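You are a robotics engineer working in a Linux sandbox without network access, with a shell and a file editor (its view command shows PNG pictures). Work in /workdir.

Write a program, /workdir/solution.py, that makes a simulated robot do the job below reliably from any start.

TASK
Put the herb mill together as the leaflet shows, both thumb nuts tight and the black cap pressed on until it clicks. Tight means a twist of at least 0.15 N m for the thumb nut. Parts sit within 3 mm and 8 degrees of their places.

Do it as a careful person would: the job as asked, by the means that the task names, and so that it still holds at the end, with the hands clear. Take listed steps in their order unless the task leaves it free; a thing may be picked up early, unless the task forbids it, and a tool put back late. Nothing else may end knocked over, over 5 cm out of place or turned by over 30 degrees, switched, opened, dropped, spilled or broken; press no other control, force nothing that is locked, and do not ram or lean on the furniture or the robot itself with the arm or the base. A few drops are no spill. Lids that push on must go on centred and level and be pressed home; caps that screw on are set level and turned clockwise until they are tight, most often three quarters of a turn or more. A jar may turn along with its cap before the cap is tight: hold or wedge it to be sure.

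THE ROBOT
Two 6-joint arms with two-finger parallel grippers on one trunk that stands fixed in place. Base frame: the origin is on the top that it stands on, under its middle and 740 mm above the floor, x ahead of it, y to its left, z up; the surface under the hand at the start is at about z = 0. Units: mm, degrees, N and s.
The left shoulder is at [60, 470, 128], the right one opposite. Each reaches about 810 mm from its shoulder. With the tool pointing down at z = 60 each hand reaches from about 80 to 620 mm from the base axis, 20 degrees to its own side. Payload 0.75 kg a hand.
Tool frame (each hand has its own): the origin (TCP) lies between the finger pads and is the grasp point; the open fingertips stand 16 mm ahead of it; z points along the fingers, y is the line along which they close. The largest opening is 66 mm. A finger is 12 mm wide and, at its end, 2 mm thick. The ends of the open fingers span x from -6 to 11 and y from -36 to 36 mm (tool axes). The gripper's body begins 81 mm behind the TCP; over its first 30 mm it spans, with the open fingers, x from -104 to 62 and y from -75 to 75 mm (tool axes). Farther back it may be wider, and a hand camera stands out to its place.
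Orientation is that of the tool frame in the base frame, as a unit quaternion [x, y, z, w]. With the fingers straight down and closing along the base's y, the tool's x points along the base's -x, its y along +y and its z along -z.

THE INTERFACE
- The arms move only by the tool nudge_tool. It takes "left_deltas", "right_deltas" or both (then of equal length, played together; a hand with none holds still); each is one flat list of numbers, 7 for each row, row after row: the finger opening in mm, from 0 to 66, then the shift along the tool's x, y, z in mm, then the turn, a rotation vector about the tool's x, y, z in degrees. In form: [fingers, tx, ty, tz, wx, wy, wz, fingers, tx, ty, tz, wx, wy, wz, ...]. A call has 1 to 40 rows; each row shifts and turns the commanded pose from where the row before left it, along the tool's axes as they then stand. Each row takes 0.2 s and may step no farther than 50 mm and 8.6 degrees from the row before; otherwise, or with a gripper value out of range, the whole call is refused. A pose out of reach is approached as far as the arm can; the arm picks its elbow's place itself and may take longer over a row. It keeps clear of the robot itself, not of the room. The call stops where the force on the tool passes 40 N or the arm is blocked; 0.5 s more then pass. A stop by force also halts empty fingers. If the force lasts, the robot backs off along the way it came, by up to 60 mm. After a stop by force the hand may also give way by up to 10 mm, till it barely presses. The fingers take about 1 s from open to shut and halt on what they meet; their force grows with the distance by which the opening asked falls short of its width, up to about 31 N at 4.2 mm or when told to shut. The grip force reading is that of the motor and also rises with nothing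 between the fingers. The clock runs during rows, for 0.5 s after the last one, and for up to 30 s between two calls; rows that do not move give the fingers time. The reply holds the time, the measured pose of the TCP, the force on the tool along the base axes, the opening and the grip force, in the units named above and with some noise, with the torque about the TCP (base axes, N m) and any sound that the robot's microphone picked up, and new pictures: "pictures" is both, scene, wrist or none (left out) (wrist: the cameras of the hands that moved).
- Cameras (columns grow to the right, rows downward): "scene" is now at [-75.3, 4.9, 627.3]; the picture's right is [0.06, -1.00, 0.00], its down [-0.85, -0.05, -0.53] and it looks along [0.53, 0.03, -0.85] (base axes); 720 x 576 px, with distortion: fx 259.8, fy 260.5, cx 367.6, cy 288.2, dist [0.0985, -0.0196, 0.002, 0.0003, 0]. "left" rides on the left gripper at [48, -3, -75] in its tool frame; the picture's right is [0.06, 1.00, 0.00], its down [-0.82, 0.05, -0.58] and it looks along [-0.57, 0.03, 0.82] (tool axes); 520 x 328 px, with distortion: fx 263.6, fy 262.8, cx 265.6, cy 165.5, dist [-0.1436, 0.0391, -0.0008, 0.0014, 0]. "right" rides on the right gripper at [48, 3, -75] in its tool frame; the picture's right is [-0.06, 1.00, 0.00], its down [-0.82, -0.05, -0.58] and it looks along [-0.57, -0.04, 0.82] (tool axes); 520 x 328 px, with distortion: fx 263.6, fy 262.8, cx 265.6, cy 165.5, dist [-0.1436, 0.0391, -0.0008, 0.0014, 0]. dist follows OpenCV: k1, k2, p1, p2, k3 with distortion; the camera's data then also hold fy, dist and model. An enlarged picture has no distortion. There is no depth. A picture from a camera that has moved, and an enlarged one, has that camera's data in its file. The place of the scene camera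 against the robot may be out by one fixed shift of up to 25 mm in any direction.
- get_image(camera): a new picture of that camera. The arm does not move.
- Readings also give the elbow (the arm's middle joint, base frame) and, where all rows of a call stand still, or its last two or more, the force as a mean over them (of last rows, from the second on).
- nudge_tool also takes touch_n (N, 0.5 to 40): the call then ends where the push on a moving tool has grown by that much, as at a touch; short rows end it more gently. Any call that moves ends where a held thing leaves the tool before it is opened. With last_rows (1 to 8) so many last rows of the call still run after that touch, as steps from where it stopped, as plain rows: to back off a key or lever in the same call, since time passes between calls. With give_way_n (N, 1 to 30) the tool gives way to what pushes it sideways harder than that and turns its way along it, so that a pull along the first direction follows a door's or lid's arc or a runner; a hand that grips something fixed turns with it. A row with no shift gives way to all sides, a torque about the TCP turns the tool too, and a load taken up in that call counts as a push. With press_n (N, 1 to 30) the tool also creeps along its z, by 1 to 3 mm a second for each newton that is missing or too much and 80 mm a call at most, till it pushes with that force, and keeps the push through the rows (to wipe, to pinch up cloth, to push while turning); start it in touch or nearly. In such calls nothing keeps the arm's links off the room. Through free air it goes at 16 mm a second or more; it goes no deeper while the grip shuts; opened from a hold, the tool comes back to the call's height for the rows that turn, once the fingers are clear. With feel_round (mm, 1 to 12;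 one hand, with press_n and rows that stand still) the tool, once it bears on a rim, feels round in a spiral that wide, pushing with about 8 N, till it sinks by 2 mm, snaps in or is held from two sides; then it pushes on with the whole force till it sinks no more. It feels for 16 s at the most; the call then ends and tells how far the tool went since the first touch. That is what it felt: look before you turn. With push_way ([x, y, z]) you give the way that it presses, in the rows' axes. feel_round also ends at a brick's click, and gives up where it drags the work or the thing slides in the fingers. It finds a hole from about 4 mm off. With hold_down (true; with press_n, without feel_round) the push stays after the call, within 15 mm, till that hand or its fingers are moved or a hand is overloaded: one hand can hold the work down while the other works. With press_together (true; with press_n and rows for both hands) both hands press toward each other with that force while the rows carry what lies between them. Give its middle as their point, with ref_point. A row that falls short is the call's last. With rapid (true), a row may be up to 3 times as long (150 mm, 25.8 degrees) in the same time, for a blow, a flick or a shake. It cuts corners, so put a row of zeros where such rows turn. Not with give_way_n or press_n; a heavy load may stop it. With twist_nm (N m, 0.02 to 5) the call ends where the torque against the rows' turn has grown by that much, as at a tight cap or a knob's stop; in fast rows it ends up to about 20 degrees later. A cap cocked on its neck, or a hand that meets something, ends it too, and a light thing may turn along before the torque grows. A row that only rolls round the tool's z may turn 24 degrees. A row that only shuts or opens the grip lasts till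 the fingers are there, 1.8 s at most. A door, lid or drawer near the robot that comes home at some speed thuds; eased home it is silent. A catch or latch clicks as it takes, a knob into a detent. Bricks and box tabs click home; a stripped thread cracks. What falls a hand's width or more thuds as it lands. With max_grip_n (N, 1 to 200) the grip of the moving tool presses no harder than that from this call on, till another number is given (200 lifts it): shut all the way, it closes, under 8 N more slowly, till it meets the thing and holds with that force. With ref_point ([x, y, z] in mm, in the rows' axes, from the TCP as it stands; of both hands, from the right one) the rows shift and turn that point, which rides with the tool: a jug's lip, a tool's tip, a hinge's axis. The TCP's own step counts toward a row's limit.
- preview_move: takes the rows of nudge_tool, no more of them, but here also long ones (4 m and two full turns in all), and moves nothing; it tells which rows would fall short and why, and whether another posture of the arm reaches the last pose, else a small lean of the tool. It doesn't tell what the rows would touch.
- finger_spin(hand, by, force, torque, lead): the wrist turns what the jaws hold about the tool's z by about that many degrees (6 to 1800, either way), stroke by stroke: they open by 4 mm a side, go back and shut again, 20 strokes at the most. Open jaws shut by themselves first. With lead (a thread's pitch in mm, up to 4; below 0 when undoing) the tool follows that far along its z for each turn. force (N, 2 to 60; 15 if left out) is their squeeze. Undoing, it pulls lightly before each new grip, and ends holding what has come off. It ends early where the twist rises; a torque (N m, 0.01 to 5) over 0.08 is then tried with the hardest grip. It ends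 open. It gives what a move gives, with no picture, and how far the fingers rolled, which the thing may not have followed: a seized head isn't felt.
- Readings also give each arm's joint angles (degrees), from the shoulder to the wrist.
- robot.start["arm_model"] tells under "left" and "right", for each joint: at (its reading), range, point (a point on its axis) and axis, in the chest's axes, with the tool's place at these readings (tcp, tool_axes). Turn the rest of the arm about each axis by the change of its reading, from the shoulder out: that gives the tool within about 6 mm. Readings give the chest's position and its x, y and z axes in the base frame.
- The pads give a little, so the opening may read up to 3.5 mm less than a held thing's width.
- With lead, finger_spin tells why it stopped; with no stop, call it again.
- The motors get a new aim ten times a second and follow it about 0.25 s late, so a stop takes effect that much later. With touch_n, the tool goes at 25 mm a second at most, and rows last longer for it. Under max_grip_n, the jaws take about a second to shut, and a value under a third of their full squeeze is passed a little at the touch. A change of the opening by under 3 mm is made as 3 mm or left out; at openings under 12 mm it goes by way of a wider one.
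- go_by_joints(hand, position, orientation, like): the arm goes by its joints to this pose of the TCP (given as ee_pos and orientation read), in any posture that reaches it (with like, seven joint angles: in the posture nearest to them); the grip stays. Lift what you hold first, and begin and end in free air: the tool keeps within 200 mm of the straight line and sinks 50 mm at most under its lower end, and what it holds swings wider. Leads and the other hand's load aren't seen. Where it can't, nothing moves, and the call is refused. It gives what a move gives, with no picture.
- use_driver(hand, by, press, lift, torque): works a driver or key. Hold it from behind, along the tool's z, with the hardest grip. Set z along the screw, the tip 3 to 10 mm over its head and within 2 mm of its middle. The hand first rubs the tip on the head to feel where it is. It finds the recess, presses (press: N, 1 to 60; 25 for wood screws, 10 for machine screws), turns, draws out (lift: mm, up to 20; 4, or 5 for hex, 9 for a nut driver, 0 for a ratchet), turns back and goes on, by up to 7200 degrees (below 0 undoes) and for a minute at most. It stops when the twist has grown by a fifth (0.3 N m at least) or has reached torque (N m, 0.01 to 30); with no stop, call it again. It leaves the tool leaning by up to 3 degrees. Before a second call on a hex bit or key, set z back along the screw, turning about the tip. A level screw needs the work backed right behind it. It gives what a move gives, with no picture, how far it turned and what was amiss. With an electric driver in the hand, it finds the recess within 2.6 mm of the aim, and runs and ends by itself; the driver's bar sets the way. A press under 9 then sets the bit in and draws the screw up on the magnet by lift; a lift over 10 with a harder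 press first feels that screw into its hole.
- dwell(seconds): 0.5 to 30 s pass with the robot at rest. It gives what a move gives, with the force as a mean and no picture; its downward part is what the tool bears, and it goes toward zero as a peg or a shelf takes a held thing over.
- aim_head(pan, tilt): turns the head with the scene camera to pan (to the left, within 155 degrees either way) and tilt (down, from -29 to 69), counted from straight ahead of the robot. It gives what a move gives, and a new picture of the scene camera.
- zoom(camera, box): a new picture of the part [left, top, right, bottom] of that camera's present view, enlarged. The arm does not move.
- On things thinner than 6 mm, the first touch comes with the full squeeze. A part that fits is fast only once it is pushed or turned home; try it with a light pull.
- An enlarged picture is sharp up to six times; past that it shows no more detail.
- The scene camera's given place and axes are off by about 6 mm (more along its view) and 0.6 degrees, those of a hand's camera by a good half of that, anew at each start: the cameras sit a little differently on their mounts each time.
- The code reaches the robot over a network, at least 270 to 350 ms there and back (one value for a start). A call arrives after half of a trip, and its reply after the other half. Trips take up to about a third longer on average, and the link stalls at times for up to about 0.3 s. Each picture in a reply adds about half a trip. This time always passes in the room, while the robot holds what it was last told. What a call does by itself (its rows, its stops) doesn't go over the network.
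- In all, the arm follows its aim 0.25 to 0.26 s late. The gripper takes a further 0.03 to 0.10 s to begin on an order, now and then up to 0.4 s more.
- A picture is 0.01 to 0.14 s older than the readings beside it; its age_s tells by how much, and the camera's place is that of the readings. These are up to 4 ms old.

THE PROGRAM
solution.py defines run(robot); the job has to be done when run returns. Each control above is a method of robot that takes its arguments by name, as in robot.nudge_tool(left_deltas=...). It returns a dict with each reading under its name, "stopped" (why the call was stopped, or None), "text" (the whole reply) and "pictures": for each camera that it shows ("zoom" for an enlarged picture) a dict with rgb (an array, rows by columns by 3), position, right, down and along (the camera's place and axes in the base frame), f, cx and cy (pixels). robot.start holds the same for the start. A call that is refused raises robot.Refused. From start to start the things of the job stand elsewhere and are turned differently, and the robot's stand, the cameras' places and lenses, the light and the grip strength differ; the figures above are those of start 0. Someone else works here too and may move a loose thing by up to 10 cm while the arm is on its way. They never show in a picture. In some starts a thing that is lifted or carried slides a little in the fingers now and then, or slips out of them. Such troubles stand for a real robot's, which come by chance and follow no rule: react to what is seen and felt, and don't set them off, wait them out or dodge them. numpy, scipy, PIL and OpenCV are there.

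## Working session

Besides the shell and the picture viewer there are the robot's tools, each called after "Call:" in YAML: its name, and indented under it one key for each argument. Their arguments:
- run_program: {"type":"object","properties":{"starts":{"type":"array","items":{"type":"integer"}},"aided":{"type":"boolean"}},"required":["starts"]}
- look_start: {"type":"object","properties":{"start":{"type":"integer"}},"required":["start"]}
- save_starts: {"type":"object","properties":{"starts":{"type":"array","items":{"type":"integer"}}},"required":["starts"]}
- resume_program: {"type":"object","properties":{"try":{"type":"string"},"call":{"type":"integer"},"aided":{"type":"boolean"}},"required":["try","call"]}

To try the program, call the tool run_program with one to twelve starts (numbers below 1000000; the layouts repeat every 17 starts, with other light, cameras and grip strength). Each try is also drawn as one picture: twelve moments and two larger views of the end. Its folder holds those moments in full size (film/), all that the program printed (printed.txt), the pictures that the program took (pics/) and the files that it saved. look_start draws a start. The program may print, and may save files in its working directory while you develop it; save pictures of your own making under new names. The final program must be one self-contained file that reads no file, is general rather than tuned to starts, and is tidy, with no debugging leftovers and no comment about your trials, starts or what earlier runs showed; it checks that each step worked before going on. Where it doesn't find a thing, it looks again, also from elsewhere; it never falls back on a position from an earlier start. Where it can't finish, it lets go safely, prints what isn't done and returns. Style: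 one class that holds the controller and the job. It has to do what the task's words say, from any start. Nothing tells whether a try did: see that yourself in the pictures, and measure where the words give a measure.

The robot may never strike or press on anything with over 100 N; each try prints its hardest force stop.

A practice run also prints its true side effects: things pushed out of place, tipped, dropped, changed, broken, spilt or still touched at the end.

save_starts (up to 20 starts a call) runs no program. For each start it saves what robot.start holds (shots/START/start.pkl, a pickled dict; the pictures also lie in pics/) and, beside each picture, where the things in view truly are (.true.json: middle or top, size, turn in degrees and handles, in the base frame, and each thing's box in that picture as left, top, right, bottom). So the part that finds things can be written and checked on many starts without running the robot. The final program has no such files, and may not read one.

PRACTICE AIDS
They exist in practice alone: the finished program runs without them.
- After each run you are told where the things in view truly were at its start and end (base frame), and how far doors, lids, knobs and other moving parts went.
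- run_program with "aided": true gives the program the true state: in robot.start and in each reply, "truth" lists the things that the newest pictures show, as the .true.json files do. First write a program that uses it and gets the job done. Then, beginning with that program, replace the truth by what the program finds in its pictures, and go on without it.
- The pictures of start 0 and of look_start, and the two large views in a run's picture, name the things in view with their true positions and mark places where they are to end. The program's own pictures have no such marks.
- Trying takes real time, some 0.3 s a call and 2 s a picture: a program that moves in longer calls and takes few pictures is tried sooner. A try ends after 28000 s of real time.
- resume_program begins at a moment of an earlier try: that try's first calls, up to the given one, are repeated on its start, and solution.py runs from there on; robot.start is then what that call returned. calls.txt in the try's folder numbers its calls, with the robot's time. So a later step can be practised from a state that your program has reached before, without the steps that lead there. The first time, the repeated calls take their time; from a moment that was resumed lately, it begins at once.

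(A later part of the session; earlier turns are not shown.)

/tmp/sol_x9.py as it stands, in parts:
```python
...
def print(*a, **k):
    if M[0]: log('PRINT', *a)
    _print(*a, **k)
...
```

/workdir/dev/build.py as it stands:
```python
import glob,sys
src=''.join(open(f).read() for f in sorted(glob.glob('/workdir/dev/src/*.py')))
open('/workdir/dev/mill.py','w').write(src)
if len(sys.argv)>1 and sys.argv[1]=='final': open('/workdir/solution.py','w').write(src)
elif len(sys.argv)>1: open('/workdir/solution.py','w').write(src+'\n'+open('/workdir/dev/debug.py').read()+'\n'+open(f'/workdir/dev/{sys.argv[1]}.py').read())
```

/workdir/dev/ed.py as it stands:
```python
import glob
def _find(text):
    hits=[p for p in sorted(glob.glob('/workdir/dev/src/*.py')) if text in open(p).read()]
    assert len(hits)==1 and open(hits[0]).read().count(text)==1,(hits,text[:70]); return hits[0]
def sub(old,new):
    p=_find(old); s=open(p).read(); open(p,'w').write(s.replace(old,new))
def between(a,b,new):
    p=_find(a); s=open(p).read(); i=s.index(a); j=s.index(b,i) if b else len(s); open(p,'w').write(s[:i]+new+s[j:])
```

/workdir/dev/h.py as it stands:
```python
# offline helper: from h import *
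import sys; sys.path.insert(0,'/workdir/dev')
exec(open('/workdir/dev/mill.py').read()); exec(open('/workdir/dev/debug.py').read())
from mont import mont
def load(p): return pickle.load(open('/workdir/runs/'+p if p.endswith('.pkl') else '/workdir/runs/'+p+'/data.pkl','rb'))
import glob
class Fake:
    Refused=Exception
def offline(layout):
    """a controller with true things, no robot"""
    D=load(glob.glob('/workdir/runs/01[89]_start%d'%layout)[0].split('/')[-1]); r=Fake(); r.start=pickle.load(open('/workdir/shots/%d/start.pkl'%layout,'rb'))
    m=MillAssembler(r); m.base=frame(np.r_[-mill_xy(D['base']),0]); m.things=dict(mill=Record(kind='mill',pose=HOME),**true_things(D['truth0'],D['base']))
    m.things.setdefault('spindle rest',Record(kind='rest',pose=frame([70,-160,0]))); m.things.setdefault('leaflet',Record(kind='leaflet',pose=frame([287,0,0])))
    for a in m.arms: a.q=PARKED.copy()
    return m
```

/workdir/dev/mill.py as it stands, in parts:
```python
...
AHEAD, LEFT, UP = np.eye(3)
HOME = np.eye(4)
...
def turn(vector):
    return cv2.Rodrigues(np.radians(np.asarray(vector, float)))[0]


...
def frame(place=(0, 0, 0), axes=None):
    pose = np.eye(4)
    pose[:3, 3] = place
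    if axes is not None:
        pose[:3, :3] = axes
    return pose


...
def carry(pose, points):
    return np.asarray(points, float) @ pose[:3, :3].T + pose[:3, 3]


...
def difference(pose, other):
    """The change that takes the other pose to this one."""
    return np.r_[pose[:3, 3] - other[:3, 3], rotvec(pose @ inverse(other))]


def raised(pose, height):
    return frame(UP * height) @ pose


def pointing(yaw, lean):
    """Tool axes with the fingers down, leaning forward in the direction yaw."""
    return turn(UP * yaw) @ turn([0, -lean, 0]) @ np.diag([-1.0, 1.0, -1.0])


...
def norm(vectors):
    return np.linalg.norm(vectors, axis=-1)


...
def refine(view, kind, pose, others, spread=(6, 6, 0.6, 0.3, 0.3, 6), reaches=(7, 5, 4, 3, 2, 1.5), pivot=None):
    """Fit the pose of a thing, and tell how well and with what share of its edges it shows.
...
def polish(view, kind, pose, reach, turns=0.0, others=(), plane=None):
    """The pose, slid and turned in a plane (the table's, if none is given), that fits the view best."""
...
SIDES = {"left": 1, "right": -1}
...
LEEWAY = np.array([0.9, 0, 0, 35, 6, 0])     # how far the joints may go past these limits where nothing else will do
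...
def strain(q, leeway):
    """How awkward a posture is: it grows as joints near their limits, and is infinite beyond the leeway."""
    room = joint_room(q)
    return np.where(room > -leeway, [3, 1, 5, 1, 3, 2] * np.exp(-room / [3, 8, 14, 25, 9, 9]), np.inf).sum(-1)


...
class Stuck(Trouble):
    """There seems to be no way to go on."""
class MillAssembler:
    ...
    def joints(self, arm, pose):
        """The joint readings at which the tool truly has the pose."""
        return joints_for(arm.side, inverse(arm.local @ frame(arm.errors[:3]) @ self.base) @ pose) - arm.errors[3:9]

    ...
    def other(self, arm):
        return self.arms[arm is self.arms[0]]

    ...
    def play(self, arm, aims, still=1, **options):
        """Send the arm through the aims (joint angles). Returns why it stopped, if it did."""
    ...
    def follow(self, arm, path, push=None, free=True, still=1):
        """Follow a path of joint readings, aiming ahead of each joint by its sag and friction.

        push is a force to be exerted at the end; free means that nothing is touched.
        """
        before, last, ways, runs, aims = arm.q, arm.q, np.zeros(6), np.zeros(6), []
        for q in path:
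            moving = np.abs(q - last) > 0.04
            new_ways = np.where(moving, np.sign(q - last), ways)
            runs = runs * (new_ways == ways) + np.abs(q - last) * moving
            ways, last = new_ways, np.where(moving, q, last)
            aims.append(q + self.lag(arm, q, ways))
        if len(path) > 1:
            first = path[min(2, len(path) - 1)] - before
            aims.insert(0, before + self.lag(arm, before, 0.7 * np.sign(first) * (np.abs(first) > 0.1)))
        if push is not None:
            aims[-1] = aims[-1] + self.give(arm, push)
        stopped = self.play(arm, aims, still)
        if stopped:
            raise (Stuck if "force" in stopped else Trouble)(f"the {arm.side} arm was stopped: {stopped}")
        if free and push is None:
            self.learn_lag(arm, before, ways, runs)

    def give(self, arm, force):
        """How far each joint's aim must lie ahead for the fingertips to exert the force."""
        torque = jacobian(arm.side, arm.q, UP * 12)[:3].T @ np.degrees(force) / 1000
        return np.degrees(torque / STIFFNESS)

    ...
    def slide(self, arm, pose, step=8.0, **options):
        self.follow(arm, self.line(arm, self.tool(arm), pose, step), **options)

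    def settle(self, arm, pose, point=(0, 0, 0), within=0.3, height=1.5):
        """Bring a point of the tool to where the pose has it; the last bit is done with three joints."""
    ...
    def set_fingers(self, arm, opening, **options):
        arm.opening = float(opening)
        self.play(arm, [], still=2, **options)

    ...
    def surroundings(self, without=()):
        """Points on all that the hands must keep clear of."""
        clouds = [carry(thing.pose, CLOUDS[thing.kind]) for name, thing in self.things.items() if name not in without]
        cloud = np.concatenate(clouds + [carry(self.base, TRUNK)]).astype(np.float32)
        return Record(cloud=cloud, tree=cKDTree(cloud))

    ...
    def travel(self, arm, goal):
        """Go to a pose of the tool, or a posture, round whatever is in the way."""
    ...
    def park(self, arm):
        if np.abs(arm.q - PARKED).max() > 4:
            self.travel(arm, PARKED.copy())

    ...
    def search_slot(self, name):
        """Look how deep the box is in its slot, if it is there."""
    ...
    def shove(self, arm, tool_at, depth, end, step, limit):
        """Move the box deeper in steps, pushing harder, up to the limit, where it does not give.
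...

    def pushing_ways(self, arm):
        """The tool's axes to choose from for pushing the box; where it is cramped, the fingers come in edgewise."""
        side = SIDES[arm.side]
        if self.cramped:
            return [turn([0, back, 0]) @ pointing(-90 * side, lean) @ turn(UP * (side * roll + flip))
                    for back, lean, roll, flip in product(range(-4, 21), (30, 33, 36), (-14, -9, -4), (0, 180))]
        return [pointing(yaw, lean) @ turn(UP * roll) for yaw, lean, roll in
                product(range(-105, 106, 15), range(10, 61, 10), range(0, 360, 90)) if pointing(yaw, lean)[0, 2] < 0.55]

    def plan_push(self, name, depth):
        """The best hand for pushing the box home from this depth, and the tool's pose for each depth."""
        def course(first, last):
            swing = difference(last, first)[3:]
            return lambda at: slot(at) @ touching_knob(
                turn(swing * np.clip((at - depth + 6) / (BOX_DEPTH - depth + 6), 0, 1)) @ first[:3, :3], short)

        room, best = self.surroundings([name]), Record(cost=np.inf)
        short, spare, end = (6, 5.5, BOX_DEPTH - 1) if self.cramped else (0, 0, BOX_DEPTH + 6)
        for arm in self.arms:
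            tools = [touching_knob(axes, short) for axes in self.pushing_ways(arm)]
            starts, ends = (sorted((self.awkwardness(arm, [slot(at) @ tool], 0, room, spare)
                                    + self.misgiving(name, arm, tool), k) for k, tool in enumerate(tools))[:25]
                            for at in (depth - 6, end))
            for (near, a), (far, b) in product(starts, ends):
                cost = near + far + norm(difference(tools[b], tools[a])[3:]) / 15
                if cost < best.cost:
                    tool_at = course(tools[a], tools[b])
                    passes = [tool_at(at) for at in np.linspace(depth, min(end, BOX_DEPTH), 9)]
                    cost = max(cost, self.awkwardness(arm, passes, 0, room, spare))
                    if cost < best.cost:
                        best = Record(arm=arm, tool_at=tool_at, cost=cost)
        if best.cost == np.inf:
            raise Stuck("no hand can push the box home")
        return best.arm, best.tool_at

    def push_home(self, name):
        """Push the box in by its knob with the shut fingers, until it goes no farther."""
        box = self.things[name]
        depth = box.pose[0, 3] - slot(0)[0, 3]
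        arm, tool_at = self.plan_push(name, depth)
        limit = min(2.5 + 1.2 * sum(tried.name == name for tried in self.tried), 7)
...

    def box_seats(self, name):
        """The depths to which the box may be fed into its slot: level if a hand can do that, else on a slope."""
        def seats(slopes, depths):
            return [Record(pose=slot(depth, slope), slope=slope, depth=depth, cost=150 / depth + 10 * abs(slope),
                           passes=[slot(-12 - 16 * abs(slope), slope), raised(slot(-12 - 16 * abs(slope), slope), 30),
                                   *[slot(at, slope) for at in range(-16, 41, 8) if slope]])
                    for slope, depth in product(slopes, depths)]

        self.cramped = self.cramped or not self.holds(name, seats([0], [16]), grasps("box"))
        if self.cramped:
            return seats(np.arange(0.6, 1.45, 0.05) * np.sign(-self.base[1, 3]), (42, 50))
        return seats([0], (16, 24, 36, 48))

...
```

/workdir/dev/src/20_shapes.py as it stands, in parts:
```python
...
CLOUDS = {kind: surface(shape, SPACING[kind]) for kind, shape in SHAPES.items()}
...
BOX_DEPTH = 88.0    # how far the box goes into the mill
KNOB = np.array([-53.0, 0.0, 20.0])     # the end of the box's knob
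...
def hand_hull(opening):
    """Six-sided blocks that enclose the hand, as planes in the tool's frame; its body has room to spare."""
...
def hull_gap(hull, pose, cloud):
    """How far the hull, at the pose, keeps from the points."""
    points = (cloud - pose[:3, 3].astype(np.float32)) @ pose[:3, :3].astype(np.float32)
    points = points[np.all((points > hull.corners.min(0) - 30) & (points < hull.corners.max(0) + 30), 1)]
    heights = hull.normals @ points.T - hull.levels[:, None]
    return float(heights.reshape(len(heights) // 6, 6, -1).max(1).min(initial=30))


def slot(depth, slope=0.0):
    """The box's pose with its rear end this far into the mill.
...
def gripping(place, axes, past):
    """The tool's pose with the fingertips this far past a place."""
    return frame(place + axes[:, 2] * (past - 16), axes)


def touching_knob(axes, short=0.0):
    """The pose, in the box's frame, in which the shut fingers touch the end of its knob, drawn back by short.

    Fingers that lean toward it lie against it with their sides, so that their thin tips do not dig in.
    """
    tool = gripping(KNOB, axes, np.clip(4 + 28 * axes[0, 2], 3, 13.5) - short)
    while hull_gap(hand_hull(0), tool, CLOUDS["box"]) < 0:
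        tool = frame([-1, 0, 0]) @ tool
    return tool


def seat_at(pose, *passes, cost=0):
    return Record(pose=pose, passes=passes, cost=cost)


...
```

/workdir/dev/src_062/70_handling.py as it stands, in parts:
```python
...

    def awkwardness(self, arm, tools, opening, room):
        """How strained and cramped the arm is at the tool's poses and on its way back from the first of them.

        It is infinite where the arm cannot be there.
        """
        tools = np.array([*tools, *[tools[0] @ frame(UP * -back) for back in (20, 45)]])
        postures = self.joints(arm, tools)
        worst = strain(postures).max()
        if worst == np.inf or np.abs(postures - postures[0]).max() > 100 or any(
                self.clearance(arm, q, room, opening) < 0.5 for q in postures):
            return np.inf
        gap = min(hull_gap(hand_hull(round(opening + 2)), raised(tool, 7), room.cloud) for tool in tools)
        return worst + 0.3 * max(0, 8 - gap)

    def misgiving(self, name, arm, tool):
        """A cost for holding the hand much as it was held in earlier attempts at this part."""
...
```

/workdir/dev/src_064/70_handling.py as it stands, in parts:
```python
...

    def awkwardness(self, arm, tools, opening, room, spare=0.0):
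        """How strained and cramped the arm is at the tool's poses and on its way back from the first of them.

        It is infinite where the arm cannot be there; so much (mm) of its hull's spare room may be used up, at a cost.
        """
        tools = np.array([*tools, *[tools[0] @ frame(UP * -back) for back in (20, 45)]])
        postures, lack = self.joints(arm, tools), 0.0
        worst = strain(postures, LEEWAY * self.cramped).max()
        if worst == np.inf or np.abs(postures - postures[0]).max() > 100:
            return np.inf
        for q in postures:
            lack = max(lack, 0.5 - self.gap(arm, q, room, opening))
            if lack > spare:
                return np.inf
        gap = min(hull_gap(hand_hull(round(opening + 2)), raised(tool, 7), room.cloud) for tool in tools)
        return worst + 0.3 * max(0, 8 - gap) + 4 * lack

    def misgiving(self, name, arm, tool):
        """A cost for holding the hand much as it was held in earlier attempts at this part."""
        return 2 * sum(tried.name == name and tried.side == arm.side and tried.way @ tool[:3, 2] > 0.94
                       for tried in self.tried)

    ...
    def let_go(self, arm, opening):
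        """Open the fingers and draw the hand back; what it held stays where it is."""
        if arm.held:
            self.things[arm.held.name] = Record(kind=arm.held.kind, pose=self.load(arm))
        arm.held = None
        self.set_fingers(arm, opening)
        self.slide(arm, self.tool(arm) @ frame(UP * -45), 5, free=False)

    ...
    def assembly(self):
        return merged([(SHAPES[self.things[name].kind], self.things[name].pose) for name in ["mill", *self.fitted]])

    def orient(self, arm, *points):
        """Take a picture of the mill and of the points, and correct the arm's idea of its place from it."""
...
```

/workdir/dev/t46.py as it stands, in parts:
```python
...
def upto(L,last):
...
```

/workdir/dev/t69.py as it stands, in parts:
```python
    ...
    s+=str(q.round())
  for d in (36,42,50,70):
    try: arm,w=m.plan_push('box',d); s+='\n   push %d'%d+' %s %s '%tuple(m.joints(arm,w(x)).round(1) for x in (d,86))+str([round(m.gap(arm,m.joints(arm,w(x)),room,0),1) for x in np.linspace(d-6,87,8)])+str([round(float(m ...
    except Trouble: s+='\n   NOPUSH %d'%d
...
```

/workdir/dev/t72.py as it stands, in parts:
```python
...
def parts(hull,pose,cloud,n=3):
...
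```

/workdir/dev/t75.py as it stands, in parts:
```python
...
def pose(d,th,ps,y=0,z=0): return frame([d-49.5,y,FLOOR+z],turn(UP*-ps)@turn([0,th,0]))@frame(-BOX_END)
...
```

```bash
cd /workdir/dev; cat > e.py <<'E'
from ed import *
between('''def touching_knob(''','''def seat_at(''','''def touching_knob(axes, aside=0.0):
    """The pose, in the box's frame, in which the shut fingers touch the end of its knob.

    Fingers that lean toward it lie against it with their sides, so that their thin tips do not dig in.
    With the hand aside (to the left if above 0) they are open twice as wide, and one of them touches it.
    """
    tool = gripping(KNOB, axes, -3 if aside else np.clip(4 + 28 * axes[0, 2], 3, 13.5))
    tool = tool @ frame(LEFT * aside * np.sign(axes[1, 1]))
    while hull_gap(hand_hull(round(2 * abs(aside))), tool, CLOUDS["box"]) < 0:
        tool = frame([-1, 0, 0]) @ tool
    return tool


''')
between('''    def pushing_ways(''','''    def box_seats(''','''    def pushing_ways(self, arm):
        """The tool's axes to choose from for pushing the box, and how far the hand keeps aside of its knob."""
        side = SIDES[arm.side]
        if self.cramped:
            return [turn([0, back, 0]) @ pointing(-90 * side, lean) @ turn(UP * side * roll) for back, lean, roll in
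                    product(range(-2, 27), (14, 17, 20, 23), (-72, -81, -90, -99))], 33 * side
        return [pointing(yaw, lean) @ turn(UP * roll) for yaw, lean, roll in
                product(range(-105, 106, 15), range(10, 61, 10), range(0, 360, 90))
                if pointing(yaw, lean)[0, 2] < 0.55], 0

    def plan_push(self, name, depth):
        """The best hand and opening for pushing the box home from this depth, and the tool's pose for each depth."""
        def course(first, last, aside):
            swing = difference(last, first)[3:]
            return lambda at: slot(at) @ touching_knob(
                turn(swing * np.clip((at - depth + 6) / (BOX_DEPTH - depth + 6), 0, 1)) @ first[:3, :3], aside)

        room, best = self.surroundings([name]), Record(cost=np.inf)
        end = BOX_DEPTH + (-1 if self.cramped else 6)
        for arm in self.arms:
            ways, aside = self.pushing_ways(arm)
            tools, opening = [touching_knob(axes, aside) for axes in ways], 2 * abs(aside)
            starts, ends = (sorted((self.awkwardness(arm, [slot(at) @ tool], opening, room)
                                    + self.misgiving(name, arm, tool), k) for k, tool in enumerate(tools))[:25]
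                            for at in (depth - 6, end))
            for (near, a), (far, b) in product(starts, ends):
                cost = near + far + norm(difference(tools[b], tools[a])[3:]) / 15
                if cost < best.cost:
                    tool_at = course(tools[a], tools[b], aside)
                    passes = [tool_at(at) for at in np.linspace(depth, min(end, BOX_DEPTH), 9)]
                    cost = max(cost, self.awkwardness(arm, passes, opening, room))
                    if cost < best.cost:
                        best = Record(arm=arm, opening=opening, tool_at=tool_at, cost=cost)
        if best.cost == np.inf:
            raise Stuck("no hand can push the box home")
        return best.arm, best.opening, best.tool_at

    def push_home(self, name):
        """Push the box in by its knob with the fingers, until it goes no farther."""
        box = self.things[name]
        depth = box.pose[0, 3] - slot(0)[0, 3]
        arm, opening, tool_at = self.plan_push(name, depth)
        limit = min(2.5 + 1.2 * sum(tried.name == name for tried in self.tried), 7)
        self.tried.append(Record(name=name, side=arm.side, way=tool_at(depth)[:3, 2]))
        self.park(self.other(arm))
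        self.set_fingers(arm, opening)
        self.travel(arm, tool_at(depth - 6) @ frame(UP * -45))
        view = self.orient(arm, carry(box.pose, CLOUDS["box"]))
        others = view.screens + [(self.assembly(), HOME)]
        seen = refine(view, "box", polish(view, "box", box.pose, 8, 3, others).pose, others, (3, 3, 3, 1, 1, 2))
        miss = frame(carry(seen.pose if seen.quality > 0.55 else box.pose, KNOB) - carry(slot(depth), KNOB))
        self.slide(arm, miss @ tool_at(depth - 6), 4)
        self.settle(arm, miss @ tool_at(depth - 6), UP * 16, 1.5)
        depth = self.shove(arm, lambda at: miss @ tool_at(at), depth - 6, BOX_DEPTH + 8, 7, limit)
        box.pose = slot(min(depth, BOX_DEPTH))
        self.slide(arm, miss @ tool_at(depth - 14), 4, free=False)
        self.let_go(arm, max(opening, 8))
        self.set_fingers(arm, 66)
        self.park(arm)
        self.search_slot(name)

''')
between('''    def awkwardness(''','''    def misgiving(''','''    def awkwardness(self, arm, tools, opening, room):
        """How strained and cramped the arm is at the tool's poses and on its way back from the first of them.

        It is infinite where the arm cannot be there.
        """
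        tools = np.array([*tools, *[tools[0] @ frame(UP * -back) for back in (20, 45)]])
        postures = self.joints(arm, tools)
        worst = strain(postures, LEEWAY * self.cramped).max()
        if (worst == np.inf or np.abs(postures - postures[0]).max() > 100
                or any(self.gap(arm, q, room, opening) < 0.5 for q in postures)):
            return np.inf
        gap = min(hull_gap(hand_hull(round(opening + 2)), raised(tool, 7), room.cloud) for tool in tools)
        return worst + 0.3 * max(0, 8 - gap)

''')
sub("cost=150 / depth + 10 * abs(slope)","cost=150 / depth + 30 * abs(slope)")
E
python3 e.py; python3 build.py x9 >/dev/null; sed -i 's/try: arm,w=m.plan_push/try: arm,op,w=m.plan_push/; s/room,0),1)/room,op),1)/; s/hand_hull(0),w(87)/hand_hull(op),w(87)/' t69.py; python3 t69.py 1.2 > a.txt & python3 t69.py 0.8 > b.txt; wait; cat a.txt b.txt; diff src_062/70_handling.py src/70_handling.py
```

```text
off 1.2:
 [y0 lean 42 s0.95 d42 c57] -24:g14 q75.9 -16:g11 q76.0 -8:g10 q76.0 0:g7 q76.1 8:g6 q76.3 16:g5 q76.4 24:g4 q76.6 32:g4 q76.7 40:g3 q76.8[ 77.  -1. 139.  82.  11.  82.]
   NOPUSH 36
   NOPUSH 42
   NOPUSH 50
   push 70 [ 74.2   3.2 131.4  28.9  28.6  46.3] [ 75.5   3.  129.9  12.7  27.1  53. ] [1.4, np.float64(3.1), np.float64(3.4), np.float64(3.8), 3.1, 1.1, 1.3, 0.8][73.9, 74.1, 74.3, 74.8, 75.1, 75.6, 75.1, 74.2][('f1', 0.8, [-54.0, 9.0, 67.0], [-19.0, -36.0, -22.0]), ('f2', 2.7, [-54.0, 9.0, 61.0], [-19.0, -34.0, -17.0])] 236s
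off 0.8:
 [y0 lean 42 s0.90 d42 c55] -24:g15 q76.5 -16:g12 q76.4 -8:g11 q76.4 0:g8 q76.4 8:g7 q76.5 16:g6 q76.5 24:g4 q76.6 32:g4 q76.6 40:g3 q76.6[ 77.  -1. 139.  83.  11.  82.]
 [y0 lean 35 s1.20 d42 c58] -24:g3 q72.8 -16:g2 q73.1 -8:g1 q73.5 0:g2 q74.0 8:g1 q74.5 16:g1 q75.0 24:g1 q75.5 32:g1 q76.1 40:g1 q76.6[ 77.  -0. 134.  41.  16. 123.]
   NOPUSH 36
   NOPUSH 42
   NOPUSH 50
   push 70 [ 73.8   3.2 131.4  28.9  28.6  46.3] [ 75.1   3.  129.9  12.7  27.1  53. ] [1.4, np.float64(3.1), np.float64(3.4), np.float64(3.8), 3.1, 1.1, 1.3, 0.8][73.5, 73.7, 73.9, 74.4, 74.7, 75.2, 74.7, 73.8][('f1', 0.8, [-54.0, 9.0, 67.0], [-19.0, -36.0, -22.0]), ('f2', 2.7, [-54.0, 9.0, 61.0], [-19.0, -34.0, -17.0])] 236s
7c7
<         return np.where(lowest > 0.5, strain(self.joints(arm, tools)), np.inf)
---
>         return np.where(lowest > 0.5, strain(self.joints(arm, tools), LEEWAY * self.cramped), np.inf)
16,18c16,18
<         worst = strain(postures).max()
<         if worst == np.inf or np.abs(postures - postures[0]).max() > 100 or any(
<                 self.clearance(arm, q, room, opening) < 0.5 for q in postures):
---
>         worst = strain(postures, LEEWAY * self.cramped).max()
>         if (worst == np.inf or np.abs(postures - postures[0]).max() > 100
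>                 or any(self.gap(arm, q, room, opening) < 0.5 for q in postures)):
```

```bash
cd /workdir/dev; cat > t76.py <<'E'
from t46 import *
from t72 import parts
import sys
m=upto(8,'box'); a=m.arms[0]; m.cramped=True; a.errors[3:9]=[-1.2,-.1,.1,4,2.3,.3]; room=m.surroundings(['box'])
near=room.cloud[(norm(room.cloud[:,:2])<130)]
aside=int(sys.argv[1]); H=hand_hull(2*aside)
for d in (36,44,54,65,76,87):
  R=[]
  for lean,roll in product((11,14,17,20,23,26,30,35,40,45),(-72,-81,-90,-99,-108,-120)):
    for back in np.arange(-3,32):
      ax=turn([0, back, 0]) @ pointing(-90, lean) @ turn(UP * roll)
      if m.joints(a,slot(d)@gripping(KNOB+[-3,0,0],ax,-3)@frame(LEFT*aside*np.sign(ax[1,1])))[0]>76.6: continue
      T=slot(d)@touching_knob(ax,aside); q=m.joints(a,T)
      if q[0]<76.5: R.append((min(hull_gap(H,T,near),carry(T,H.corners)[:,2].min()),(back,lean,roll),q,T)); break
  for g,k,q,T in sorted(R,key=lambda r:-r[0])[:4]: print(d,'%.1f'%g,tuple(map(int,k)),q.round(),parts(H,T,near,2),'aw %.1f'%m.awkwardness(a,[T],2*aside,room))
E
export OMP_NUM_THREADS=1; python3 t76.py 33 > a.txt & python3 t76.py 20 > b.txt; wait; cat a.txt; echo; cat b.txt
```

```text
36 9.4 (24, 26, -120) [ 76.   3. 135.  53.  32.  64.] [('f1', 9.4, [-54.0, 28.0, 67.0], [-43.0, -63.0, -54.0]), ('base', 10.5, [-54.0, 18.0, 67.0], [-38.0, -71.0, -49.0])] aw 4.5
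36 8.7 (26, 35, -120) [ 76.   3. 141.  80.  27.  39.] [('f1', 8.7, [-54.0, 44.0, 64.0], [-46.0, -63.0, -62.0]), ('base', 11.2, [-54.0, 32.0, 67.0], [-39.0, -72.0, -57.0])] aw 5.3
36 8.3 (25, 30, -120) [ 76.   3. 138.  64.  29.  54.] [('f1', 8.3, [-54.0, 36.0, 67.0], [-44.0, -62.0, -59.0]), ('base', 11.8, [-54.0, 21.0, 64.0], [-40.0, -73.0, -49.0])] aw 4.7
36 8.1 (30, 40, -120) [ 76.   5. 145.  98.  31.  23.] [('base', 12.3, [-54.0, 47.0, 67.0], [-40.0, -72.0, -71.0]), ('rail', 12.4, [-54.0, 44.0, 67.0], [-39.0, -75.0, -69.0])] aw 5.6
44 8.3 (21, 26, -120) [ 76.   3. 134.  49.  30.  66.] [('f1', 8.3, [-54.0, 28.0, 67.0], [-39.0, -58.0, -48.0]), ('base', 8.3, [-54.0, 21.0, 67.0], [-36.0, -63.0, -45.0])] aw 4.5
44 7.6 (19, 26, -108) [ 76.   3. 135.  48.  28.  55.] [('back', 8.2, [12.0, 76.0, 67.0], [-116.0, -36.0, -87.0]), ('rail', 9.6, [-34.0, 14.0, 126.0], [-34.0, -87.0, -96.0])] aw 4.8
44 7.5 (21, 30, -120) [ 76.   2. 138.  60.  26.  56.] [('base', 7.5, [-54.0, 21.0, 67.0], [-35.0, -67.0, -44.0]), ('f1', 7.6, [-54.0, 32.0, 67.0], [-39.0, -59.0, -50.0])] aw 5.0
44 6.6 (20, 23, -108) [ 76.   3. 133.  42.  32.  60.] [('back', 6.6, [-5.0, 70.0, 86.0], [-93.0, -35.0, -97.0]), ('rail', 8.3, [-36.0, 9.0, 124.0], [-33.0, -85.0, -95.0])] aw 5.2
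54 6.4 (16, 26, -108) [ 76.   2. 135.  43.  26.  57.] [('rail', 6.6, [-34.0, 14.0, 126.0], [-32.0, -83.0, -91.0]), ('back', 6.7, [-5.0, 70.0, 86.0], [-88.0, -35.0, -89.0])] aw 5.2
54 4.5 (18, 30, -120) [ 76.   2. 137.  56.  24.  58.] [('f1', 4.5, [-54.0, 28.0, 67.0], [-33.0, -56.0, -43.0]), ('base', 7.3, [-54.0, 32.0, 67.0], [-35.0, -53.0, -45.0])] aw 4.7
54 4.3 (18, 26, -120) [ 76.   2. 134.  45.  28.  68.] [('rail', 4.3, [-29.0, 21.0, 112.0], [-29.0, -81.0, -85.0]), ('f1', 6.3, [-54.0, 28.0, 67.0], [-35.0, -52.0, -43.0])] aw 5.6
54 3.9 (18, 35, -120) [ 76.   2. 141.  74.  21.  40.] [('f1', 3.9, [-54.0, 36.0, 67.0], [-34.0, -56.0, -47.0]), ('base', 6.2, [-54.0, 36.0, 67.0], [-34.0, -56.0, -47.0])] aw 5.7
65 7.4 (12, 17, -99) [ 76.   4. 127.  22.  35.  66.] [('base', 7.4, [-37.0, 3.0, 126.0], [-35.0, -68.0, -86.0]), ('wrist', 7.7, [-26.0, 26.0, 126.0], [-49.0, -48.0, -95.0])] aw 4.9
65 6.3 (12, 20, -99) [ 76.   3. 130.  26.  31.  62.] [('back', 6.3, [5.0, 70.0, 96.0], [-91.0, -11.0, -89.0]), ('rail', 6.7, [-37.0, 0.0, 126.0], [-33.0, -76.0, -83.0])] aw 4.5
65 6.1 (10, 20, -90) [ 76.   3. 130.  23.  30.  55.] [('back', 6.3, [0.0, 36.0, 114.0], [-81.0, -34.0, -90.0]), ('base', 9.4, [-54.0, 76.0, 61.0], [-37.0, 24.0, -46.0])] aw 4.7
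65 6.0 (13, 14, -99) [ 76.   5. 125.  20.  39.  68.] [('rail', 6.0, [-37.0, 0.0, 126.0], [-34.0, -65.0, -88.0]), ('wrist', 6.2, [-26.0, 22.0, 127.0], [-47.0, -47.0, -97.0])] aw 4.7
76 5.1 (7, 20, -90) [ 76.   3. 130.  19.  29.  58.] [('f1', 5.1, [-54.0, 15.0, 67.0], [-27.0, -34.0, -27.0]), ('back', 5.9, [0.0, 36.0, 119.0], [-74.0, -34.0, -89.0])] aw 4.9
76 3.3 (8, 20, -99) [ 76.   3. 130.  20.  29.  66.] [('rail', 3.3, [-37.0, 0.0, 126.0], [-30.0, -74.0, -79.0]), ('f1', 4.6, [-54.0, 18.0, 67.0], [-27.0, -36.0, -29.0])] aw 5.9
76 3.2 (8, 23, -99) [ 76.   2. 132.  25.  25.  61.] [('rail', 3.2, [-37.0, 0.0, 126.0], [-29.0, -79.0, -77.0]), ('f1', 4.1, [-54.0, 21.0, 67.0], [-27.0, -35.0, -30.0])] aw 5.7
76 2.9 (6, 23, -90) [ 76.   2. 132.  22.  24.  55.] [('f1', 5.6, [-54.0, 18.0, 67.0], [-28.0, -34.0, -28.0]), ('f2', 6.4, [-78.0, 56.0, 3.0], [-11.0, 27.0, 18.0])] aw 5.2
87 1.7 (-1, 23, -72) [ 76.   2. 132.   8.  21.  46.] [('f2', 1.7, [-47.0, 56.0, 6.0], [-6.0, 32.0, 16.0]), ('f1', 2.0, [-28.0, 76.0, 58.0], [-26.0, 37.0, -38.0])] aw 7.2
87 1.1 (0, 23, -81) [ 76.   2. 132.  10.  22.  54.] [('f1', 1.1, [-54.0, 9.0, 67.0], [-20.0, -38.0, -21.0]), ('f2', 3.2, [-54.0, 9.0, 61.0], [-20.0, -35.0, -16.0])] aw 6.7
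87 1.1 (2, 20, -81) [ 76.   3. 130.  10.  27.  54.] [('f1', 1.1, [-54.0, 9.0, 67.0], [-19.0, -36.0, -22.0]), ('f2', 2.6, [-54.0, 9.0, 61.0], [-19.0, -34.0, -17.0])] aw 5.4
87 1.0 (-2, 26, -72) [ 76.   2. 135.  11.  16.  43.] [('f2', 1.0, [-47.0, 56.0, 3.0], [-5.0, 33.0, 17.0]), ('base', 3.1, [-28.0, 76.0, 67.0], [-29.0, 30.0, -49.0])] aw 8.0

36 10.0 (24, 40, -120) [ 76.   4. 143.  94.  26.  25.] [('f1', 10.0, [-54.0, 47.0, 64.0], [-46.0, -53.0, -62.0]), ('back', 11.5, [-50.0, 76.0, 67.0], [-57.0, -38.0, -83.0])] aw 5.8
36 9.1 (23, 35, -120) [ 76.   3. 139.  75.  25.  42.] [('f1', 9.1, [-54.0, 44.0, 67.0], [-46.0, -49.0, -61.0]), ('back', 10.7, [-38.0, 76.0, 67.0], [-70.0, -37.0, -84.0])] aw 5.1
36 7.5 (21, 40, -108) [ 76.   3. 143.  94.  23.  10.] [('back', 8.0, [-24.0, 76.0, 67.0], [-82.0, -36.0, -87.0]), ('f1', 13.2, [-54.0, 55.0, 67.0], [-52.0, -36.0, -65.0])] aw 6.2
36 7.1 (22, 30, -120) [ 76.   3. 135.  59.  28.  58.] [('rail', 7.1, [-29.0, 21.0, 112.0], [-32.0, -84.0, -92.0]), ('back', 10.1, [-24.0, 76.0, 67.0], [-84.0, -37.0, -85.0])] aw 5.1
44 8.0 (18, 35, -108) [ 76.   3. 139.  72.  22.  30.] [('back', 8.0, [4.0, 76.0, 67.0], [-105.0, -35.0, -87.0]), ('rail', 9.6, [-31.0, 19.0, 124.0], [-34.0, -87.0, -90.0])] aw 5.4
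44 7.8 (21, 45, -120) [ 76.   4. 146. 112.  26.   5.] [('f1', 7.8, [-54.0, 55.0, 64.0], [-43.0, -48.0, -62.0]), ('base', 8.8, [-54.0, 44.0, 67.0], [-37.0, -56.0, -56.0])] aw 6.9
44 7.5 (20, 35, -120) [ 76.   3. 139.  73.  23.  43.] [('f1', 7.5, [-54.0, 40.0, 67.0], [-41.0, -46.0, -53.0]), ('base', 8.0, [-54.0, 28.0, 67.0], [-36.0, -54.0, -46.0])] aw 5.0
44 6.6 (18, 40, -108) [ 76.   3. 143.  94.  21.   9.] [('back', 10.2, [-8.0, 76.0, 67.0], [-93.0, -38.0, -86.0]), ('f1', 11.9, [-54.0, 59.0, 67.0], [-50.0, -28.0, -64.0])] aw 6.4
54 7.0 (14, 35, -108) [ 76.   2. 139.  69.  18.  31.] [('rail', 7.0, [-33.0, 17.0, 124.0], [-32.0, -84.0, -83.0]), ('back', 9.0, [-5.0, 70.0, 86.0], [-85.0, -37.0, -89.0])] aw 6.7
54 5.6 (14, 40, -108) [ 76.   2. 143.  94.  18.   7.] [('f1', 9.0, [-54.0, 63.0, 67.0], [-46.0, -19.0, -62.0]), ('rail', 10.3, [-32.0, 16.0, 112.0], [-35.0, -86.0, -69.0])] aw 6.9
54 5.3 (16, 35, -120) [ 76.   2. 139.  69.  20.  44.] [('rail', 5.3, [-26.0, 26.0, 112.0], [-30.0, -82.0, -81.0]), ('f1', 5.7, [-54.0, 36.0, 67.0], [-35.0, -42.0, -46.0])] aw 6.6
54 4.6 (16, 40, -120) [ 76.   2. 142.  92.  20.  22.] [('f1', 4.6, [-54.0, 44.0, 67.0], [-36.0, -43.0, -50.0]), ('base', 6.6, [-54.0, 36.0, 67.0], [-33.0, -48.0, -45.0])] aw 6.4
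65 6.0 (11, 23, -99) [ 76.   4. 130.  28.  28.  60.] [('back', 6.0, [5.0, 70.0, 96.0], [-92.0, -4.0, -89.0]), ('rail', 6.8, [-37.0, 0.0, 126.0], [-34.0, -68.0, -81.0])] aw 4.7
65 5.0 (12, 20, -99) [ 76.   5. 127.  25.  33.  64.] [('rail', 5.0, [-37.0, 0.0, 126.0], [-33.0, -63.0, -83.0]), ('back', 5.2, [-3.0, 36.0, 112.0], [-74.0, -33.0, -90.0])] aw 4.6
65 5.0 (8, 35, -90) [ 76.   2. 139.  64.  14.  14.] [('f1', 5.8, [-54.0, 76.0, 58.0], [-38.0, 21.0, -55.0]), ('back', 5.8, [2.0, 71.0, 96.0], [-88.0, -9.0, -89.0])] aw 8.0
65 4.6 (10, 40, -108) [ 76.   2. 143.  94.  15.   4.] [('f1', 4.8, [-54.0, 51.0, 67.0], [-36.0, -22.0, -50.0]), ('base', 7.0, [-54.0, 44.0, 67.0], [-35.0, -28.0, -45.0])] aw 7.7
76 3.8 (6, 30, -99) [ 76.   2. 135.  37.  17.  49.] [('f1', 3.8, [-54.0, 28.0, 67.0], [-28.0, -22.0, -32.0]), ('f1', 4.5, [-54.0, 76.0, 61.0], [-35.0, 22.0, -51.0])] aw 7.3
76 3.5 (5, 35, -99) [ 76.   1. 139.  61.  11.  25.] [('f1', 3.5, [-54.0, 32.0, 67.0], [-28.0, -23.0, -34.0]), ('base', 6.5, [-54.0, 76.0, 64.0], [-34.0, 15.0, -57.0])] aw 9.1
76 2.6 (7, 26, -99) [ 76.   3. 132.  28.  22.  59.] [('f1', 2.6, [-54.0, 76.0, 67.0], [-34.0, 24.0, -54.0]), ('rail', 2.8, [-37.0, 6.0, 126.0], [-30.0, -66.0, -77.0])] aw 5.9
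76 2.3 (4, 40, -99) [ 76.   2. 143.  99.  11. -14.] [('f1', 2.3, [-54.0, 36.0, 67.0], [-28.0, -24.0, -36.0]), ('f2', 5.8, [-78.0, 56.0, 6.0], [-17.0, 34.0, -2.0])] aw 10.4
87 -1.0 (0, 35, -90) [ 76.   1. 139.  54.   8.  20.] [('base', -1.0, [-54.0, 76.0, 64.0], [-20.0, 21.0, -55.0]), ('f2', -0.9, [-75.0, 36.0, 6.0], [1.0, 21.0, 15.0])] aw inf
87 -1.5 (-1, 40, -90) [ 76.   2. 143. 109.   7. -35.] [('f2', -1.5, [-78.0, 38.0, 6.0], [4.0, 22.0, 10.0]), ('f1', 0.3, [-54.0, 21.0, 67.0], [-21.0, -29.0, -25.0])] aw inf
87 -1.5 (-3, 40, -81) [ 76.   2. 143. 115.   6. -52.] [('f2', -1.5, [-71.0, 38.0, 6.0], [6.0, 22.0, 10.0]), ('base', -1.5, [-42.0, 76.0, 61.0], [-26.0, 22.0, -55.0])] aw inf
87 -1.8 (-3, 45, -90) [ 76.   3. 146. 143.  14. -71.] [('f2', -1.8, [-75.0, 40.0, 6.0], [3.0, 23.0, 5.0]), ('f1', -0.7, [-54.0, 28.0, 67.0], [-21.0, -28.0, -28.0])] aw inf
```

```bash
cd /workdir/dev; cat > e.py <<'E'
from ed import *
sub('''            return [turn([0, back, 0]) @ pointing(-90 * side, lean) @ turn(UP * side * roll) for back, lean, roll in
                    product(range(-2, 27), (14, 17, 20, 23), (-72, -81, -90, -99))], 33 * side
''','''            return [turn([0, back, 0]) @ pointing(-90 * side, lean) @ turn(UP * -side * (roll + 1.5 * back))
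                    for back, lean, roll in product(range(-2, 31), (20, 23, 26), (76, 81))], 33 * side
''')
sub('''        if push is not None:
            aims[-1] = aims[-1] + self.give(arm, push)
        stopped = self.play(arm, aims, still)''','''        if push is not None:
            aims[-1] = aims[-1] + self.give(arm, push)
        stopped = self.play(arm, aims, still)''')
E
python3 e.py; python3 build.py x9 >/dev/null; export OMP_NUM_THREADS=1; sed -i 's/for d in (36,42,50,70)/for d in (34,42,50,70)/' t69.py; python3 t69.py 1.2 > a.txt & python3 t69.py 1.5 > b.txt; wait; cat a.txt b.txt | sed 's/np.float64//g'; grep -n "out of reach" ../runs/06[14]*/log.txt | head -5 | cut -c1-330
```

```text
off 1.2:
 [y0 lean 42 s0.95 d42 c57] -24:g14 q75.9 -16:g11 q76.0 -8:g10 q76.0 0:g7 q76.1 8:g6 q76.3 16:g5 q76.4 24:g4 q76.6 32:g4 q76.7 40:g3 q76.8[ 77.  -1. 139.  82.  11.  82.]
   push 34 [ 75.6   4.2 133.5  53.5  35.2  66.2] [ 76.    2.1 132.2  14.2  22.8  53.7] [12.0, 8.0, 2.2, 1.5, 1.7, (5.2), (3.8), 0.7][76.3, 75.3, 75.4, 75.7, 75.7, 75.9, 76.0, 74.4][('f1', 0.7, [-54.0, 9.0, 67.0], [-20.0, -39.0, -22.0]), ('f2', 3.0, [-54.0, 9.0, 61.0], [-20.0, -36.0, -16.0])]
   NOPUSH 42
   NOPUSH 50
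   push 70 [ 75.1   2.9 131.5  27.4  28.1  51.8] [ 75.4   3.  129.8  12.5  27.2  51.6] [3.0, (4.1), (4.2), (4.4), 4.1, 1.4, 1.4, 1.0][74.9, 75.0, 75.2, 75.2, 75.2, 75.4, 74.9, 74.0][('f1', 1.0, [-54.0, 4.0, 67.0], [-20.0, -40.0, -21.0]), ('f2', 2.9, [-54.0, 9.0, 61.0], [-19.0, -33.0, -17.0])] 103s
off 1.5:
 [y0 lean 42 s1.05 d42 c59] -24:g11 q74.4 -16:g9 q74.6 -8:g8 q74.8 0:g6 q75.1 8:g5 q75.4 16:g4 q75.7 24:g4 q76.1 32:g3 q76.4 40:g3 q76.7[ 77.  -1. 139.  81.  12.  83.]
   push 34 [ 75.9   4.2 133.5  53.5  35.2  66.2] [ 76.3   2.1 132.2  14.2  22.8  53.7] [12.0, 8.0, 2.2, 1.5, 1.7, (5.2), (3.8), 0.7][76.6, 75.6, 75.7, 76.0, 76.0, 76.2, 76.3, 74.7][('f1', 0.7, [-54.0, 9.0, 67.0], [-20.0, -39.0, -22.0]), ('f2', 3.0, [-54.0, 9.0, 61.0], [-20.0, -36.0, -16.0])]
   NOPUSH 42
   NOPUSH 50
   push 70 [ 75.    3.1 131.4  28.5  28.7  51.9] [ 75.7   3.  129.8  12.7  27.3  51.6] [1.4, (4.6), (4.5), (4.6), 3.7, 1.2, 1.3, 1.0][74.9, 74.9, 75.2, 75.3, 75.4, 75.7, 75.2, 74.3][('f1', 1.0, [-54.0, 4.0, 67.0], [-20.0, -40.0, -21.0]), ('f2', 2.9, [-54.0, 9.0, 61.0], [-19.0, -33.0, -17.0])] 100s
```

```bash
cd /workdir/dev; cat > t77.py <<'E'
from t46 import *
from t72 import parts
import sys
m=upto(8,'box'); a=m.arms[0]; m.cramped=True; a.errors[3:9]=[-1.2,-.1,.1,4,2.3,.3]; room=m.surroundings(['box'])
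near=room.cloud[(norm(room.cloud[:,:2])<130)]
H=hand_hull(66)
def path(l0,kl,r0,kr,lim=76.3):
    backs=np.arange(-3,34,3.)
    tools=[touching_knob(turn([0,b,0])@pointing(-90,l0+kl*b)@turn(UP*-(r0+kr*b)),33) for b in backs]
    out=[]
    for d in (32,40,48,54,60,66,72,78,83,87):
        q1=np.array([m.joints(a,slot(d)@t)[0] for t in tools]); b=np.interp(-lim,-q1,backs)
        T=slot(d)@touching_knob(turn([0,b,0])@pointing(-90,l0+kl*b)@turn(UP*-(r0+kr*b)),33)
        out.append(min(hull_gap(H,T,near),carry(T,H.corners)[:,2].min()))
    return np.array(out)
R=[]
for p in product((19,21,23)[int(sys.argv[1])::2],(0,.15,.3),(74,78,82),(1.3,1.6,1.9)):
    g=path(*p); R.append((g[:-1].min()+g[-1],p,g.round(1)))
for r in sorted(R,key=lambda r:-r[0])[:6]: print(r[1:])
E
export OMP_NUM_THREADS=1; time (python3 t77.py 0 > a.txt & python3 t77.py 1 > b.txt; wait); cat a.txt b.txt; sed -n '/def plan_push/,/def push_home/p' src_062/85_rest.py; sed -n '/def touching_knob/,/def seat_at/p' src_062/20_shapes.py
```

```text
((23, 0.15, 82, 1.9), array([5.4, 5.6, 6.6, 4.2, 4.4, 4.2, 2.8, 2.2, 2.4, 1.1]))
((23, 0, 82, 1.9), array([10.5,  6.6,  2.7,  2. ,  1.8,  2.7,  4.4,  3.1,  2.2,  1.2]))
((23, 0.3, 82, 1.9), array([3.6, 8.4, 7.1, 6.9, 4.3, 2.6, 1.4, 1.3, 2.1, 1.1]))
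((19, 0.15, 78, 1.9), array([11.2,  4.9,  2.4,  3.1,  0.9,  7.2,  6.5,  3.8,  2.5,  1.5]))
((23, 0.3, 78, 1.9), array([4.5, 7.2, 7.5, 4.3, 1.2, 1. , 0.7, 1.5, 2.5, 1.5]))
((19, 0.3, 78, 1.9), array([5.8, 8.3, 4.7, 4.7, 0.6, 5.5, 5. , 4.4, 2.7, 1.6]))
((21, 0, 78, 1.9), array([9.4, 3.5, 2.4, 2.5, 1.5, 7.1, 5.6, 4.7, 3. , 1.4]))
((21, 0.3, 78, 1.9), array([5. , 7.5, 6.9, 6.2, 0.6, 3.3, 2.8, 3.4, 2.8, 1.5]))
((21, 0.3, 82, 1.9), array([4.8, 6.7, 7.4, 5. , 4.4, 4.1, 3.7, 3.5, 1.8, 0.2]))
((21, 0.15, 78, 1.9), array([11. ,  7.7,  4.6,  4.7,  0.4,  5.2,  4.1,  4.1,  2.9,  1.4]))
((21, 0, 82, 1.6), array([8.5, 3.2, 3. , 2. , 1.6, 6.5, 6. , 4.4, 1.7, 0.2]))
((21, 0.15, 82, 1.9), array([8.6, 7. , 4. , 2.2, 1.9, 2.7, 5.1, 3.8, 1.6, 0.1]))
    def plan_push(self, name, depth):
        """The best hand for pushing the box home from this depth, and the tool's pose for each depth."""
        def course(first, last):
            swing = difference(last, first)[3:]
            return lambda at: slot(at) @ touching_knob(
                turn(swing * np.clip((at - depth) / max(BOX_DEPTH - depth, 10), 0, 1)) @ first[:3, :3])

        room, best = self.surroundings([name]), Record(cost=np.inf)
        tools = [touching_knob(pointing(yaw, lean) @ turn(UP * roll)) for yaw, lean, roll in
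                 product(range(-105, 106, 15), range(10, 61, 10), range(0, 360, 90)) if pointing(yaw, lean)[0, 2] < 0.55]
        for arm in self.arms:
            starts, ends = (sorted([(self.awkwardness(arm, [slot(at) @ tool], 0, room) + self.misgiving(name, arm, tool), k)
                                    for k, tool in enumerate(tools)])[:25] for at in (depth - 6, BOX_DEPTH + 6))
            for (near, a), (far, b) in product(starts, ends):
                cost = near + far + norm(difference(tools[b], tools[a])[3:]) / 15
                if cost < best.cost:
                    tool_at = course(tools[a], tools[b])
                    if self.awkwardness(arm, list(map(tool_at, np.linspace(depth, BOX_DEPTH, 9))), 0, room) < np.inf:
                        best = Record(arm=arm, tool_at=tool_at, cost=cost)
        if best.cost == np.inf:
            raise Stuck("no hand can push the box home")
        return best.arm, best.tool_at

    def push_home(self, name):
def touching_knob(axes):
    """The pose, in the box's frame, in which the shut fingers touch the end of its knob.

    Fingers that lean toward it lie against it with their sides, so that their thin tips do not dig in.
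    """
    tool = gripping(KNOB, axes, np.clip(4 + 28 * axes[0, 2], 3, 13.5))
    while hull_gap(hand_hull(0), tool, CLOUDS["box"]) < 0:
        tool = frame([-1, 0, 0]) @ tool
    return tool


def seat_at(pose, *passes, cost=0):
real	0m13.480s
user	0m20.774s
sys	0m0.288s
```

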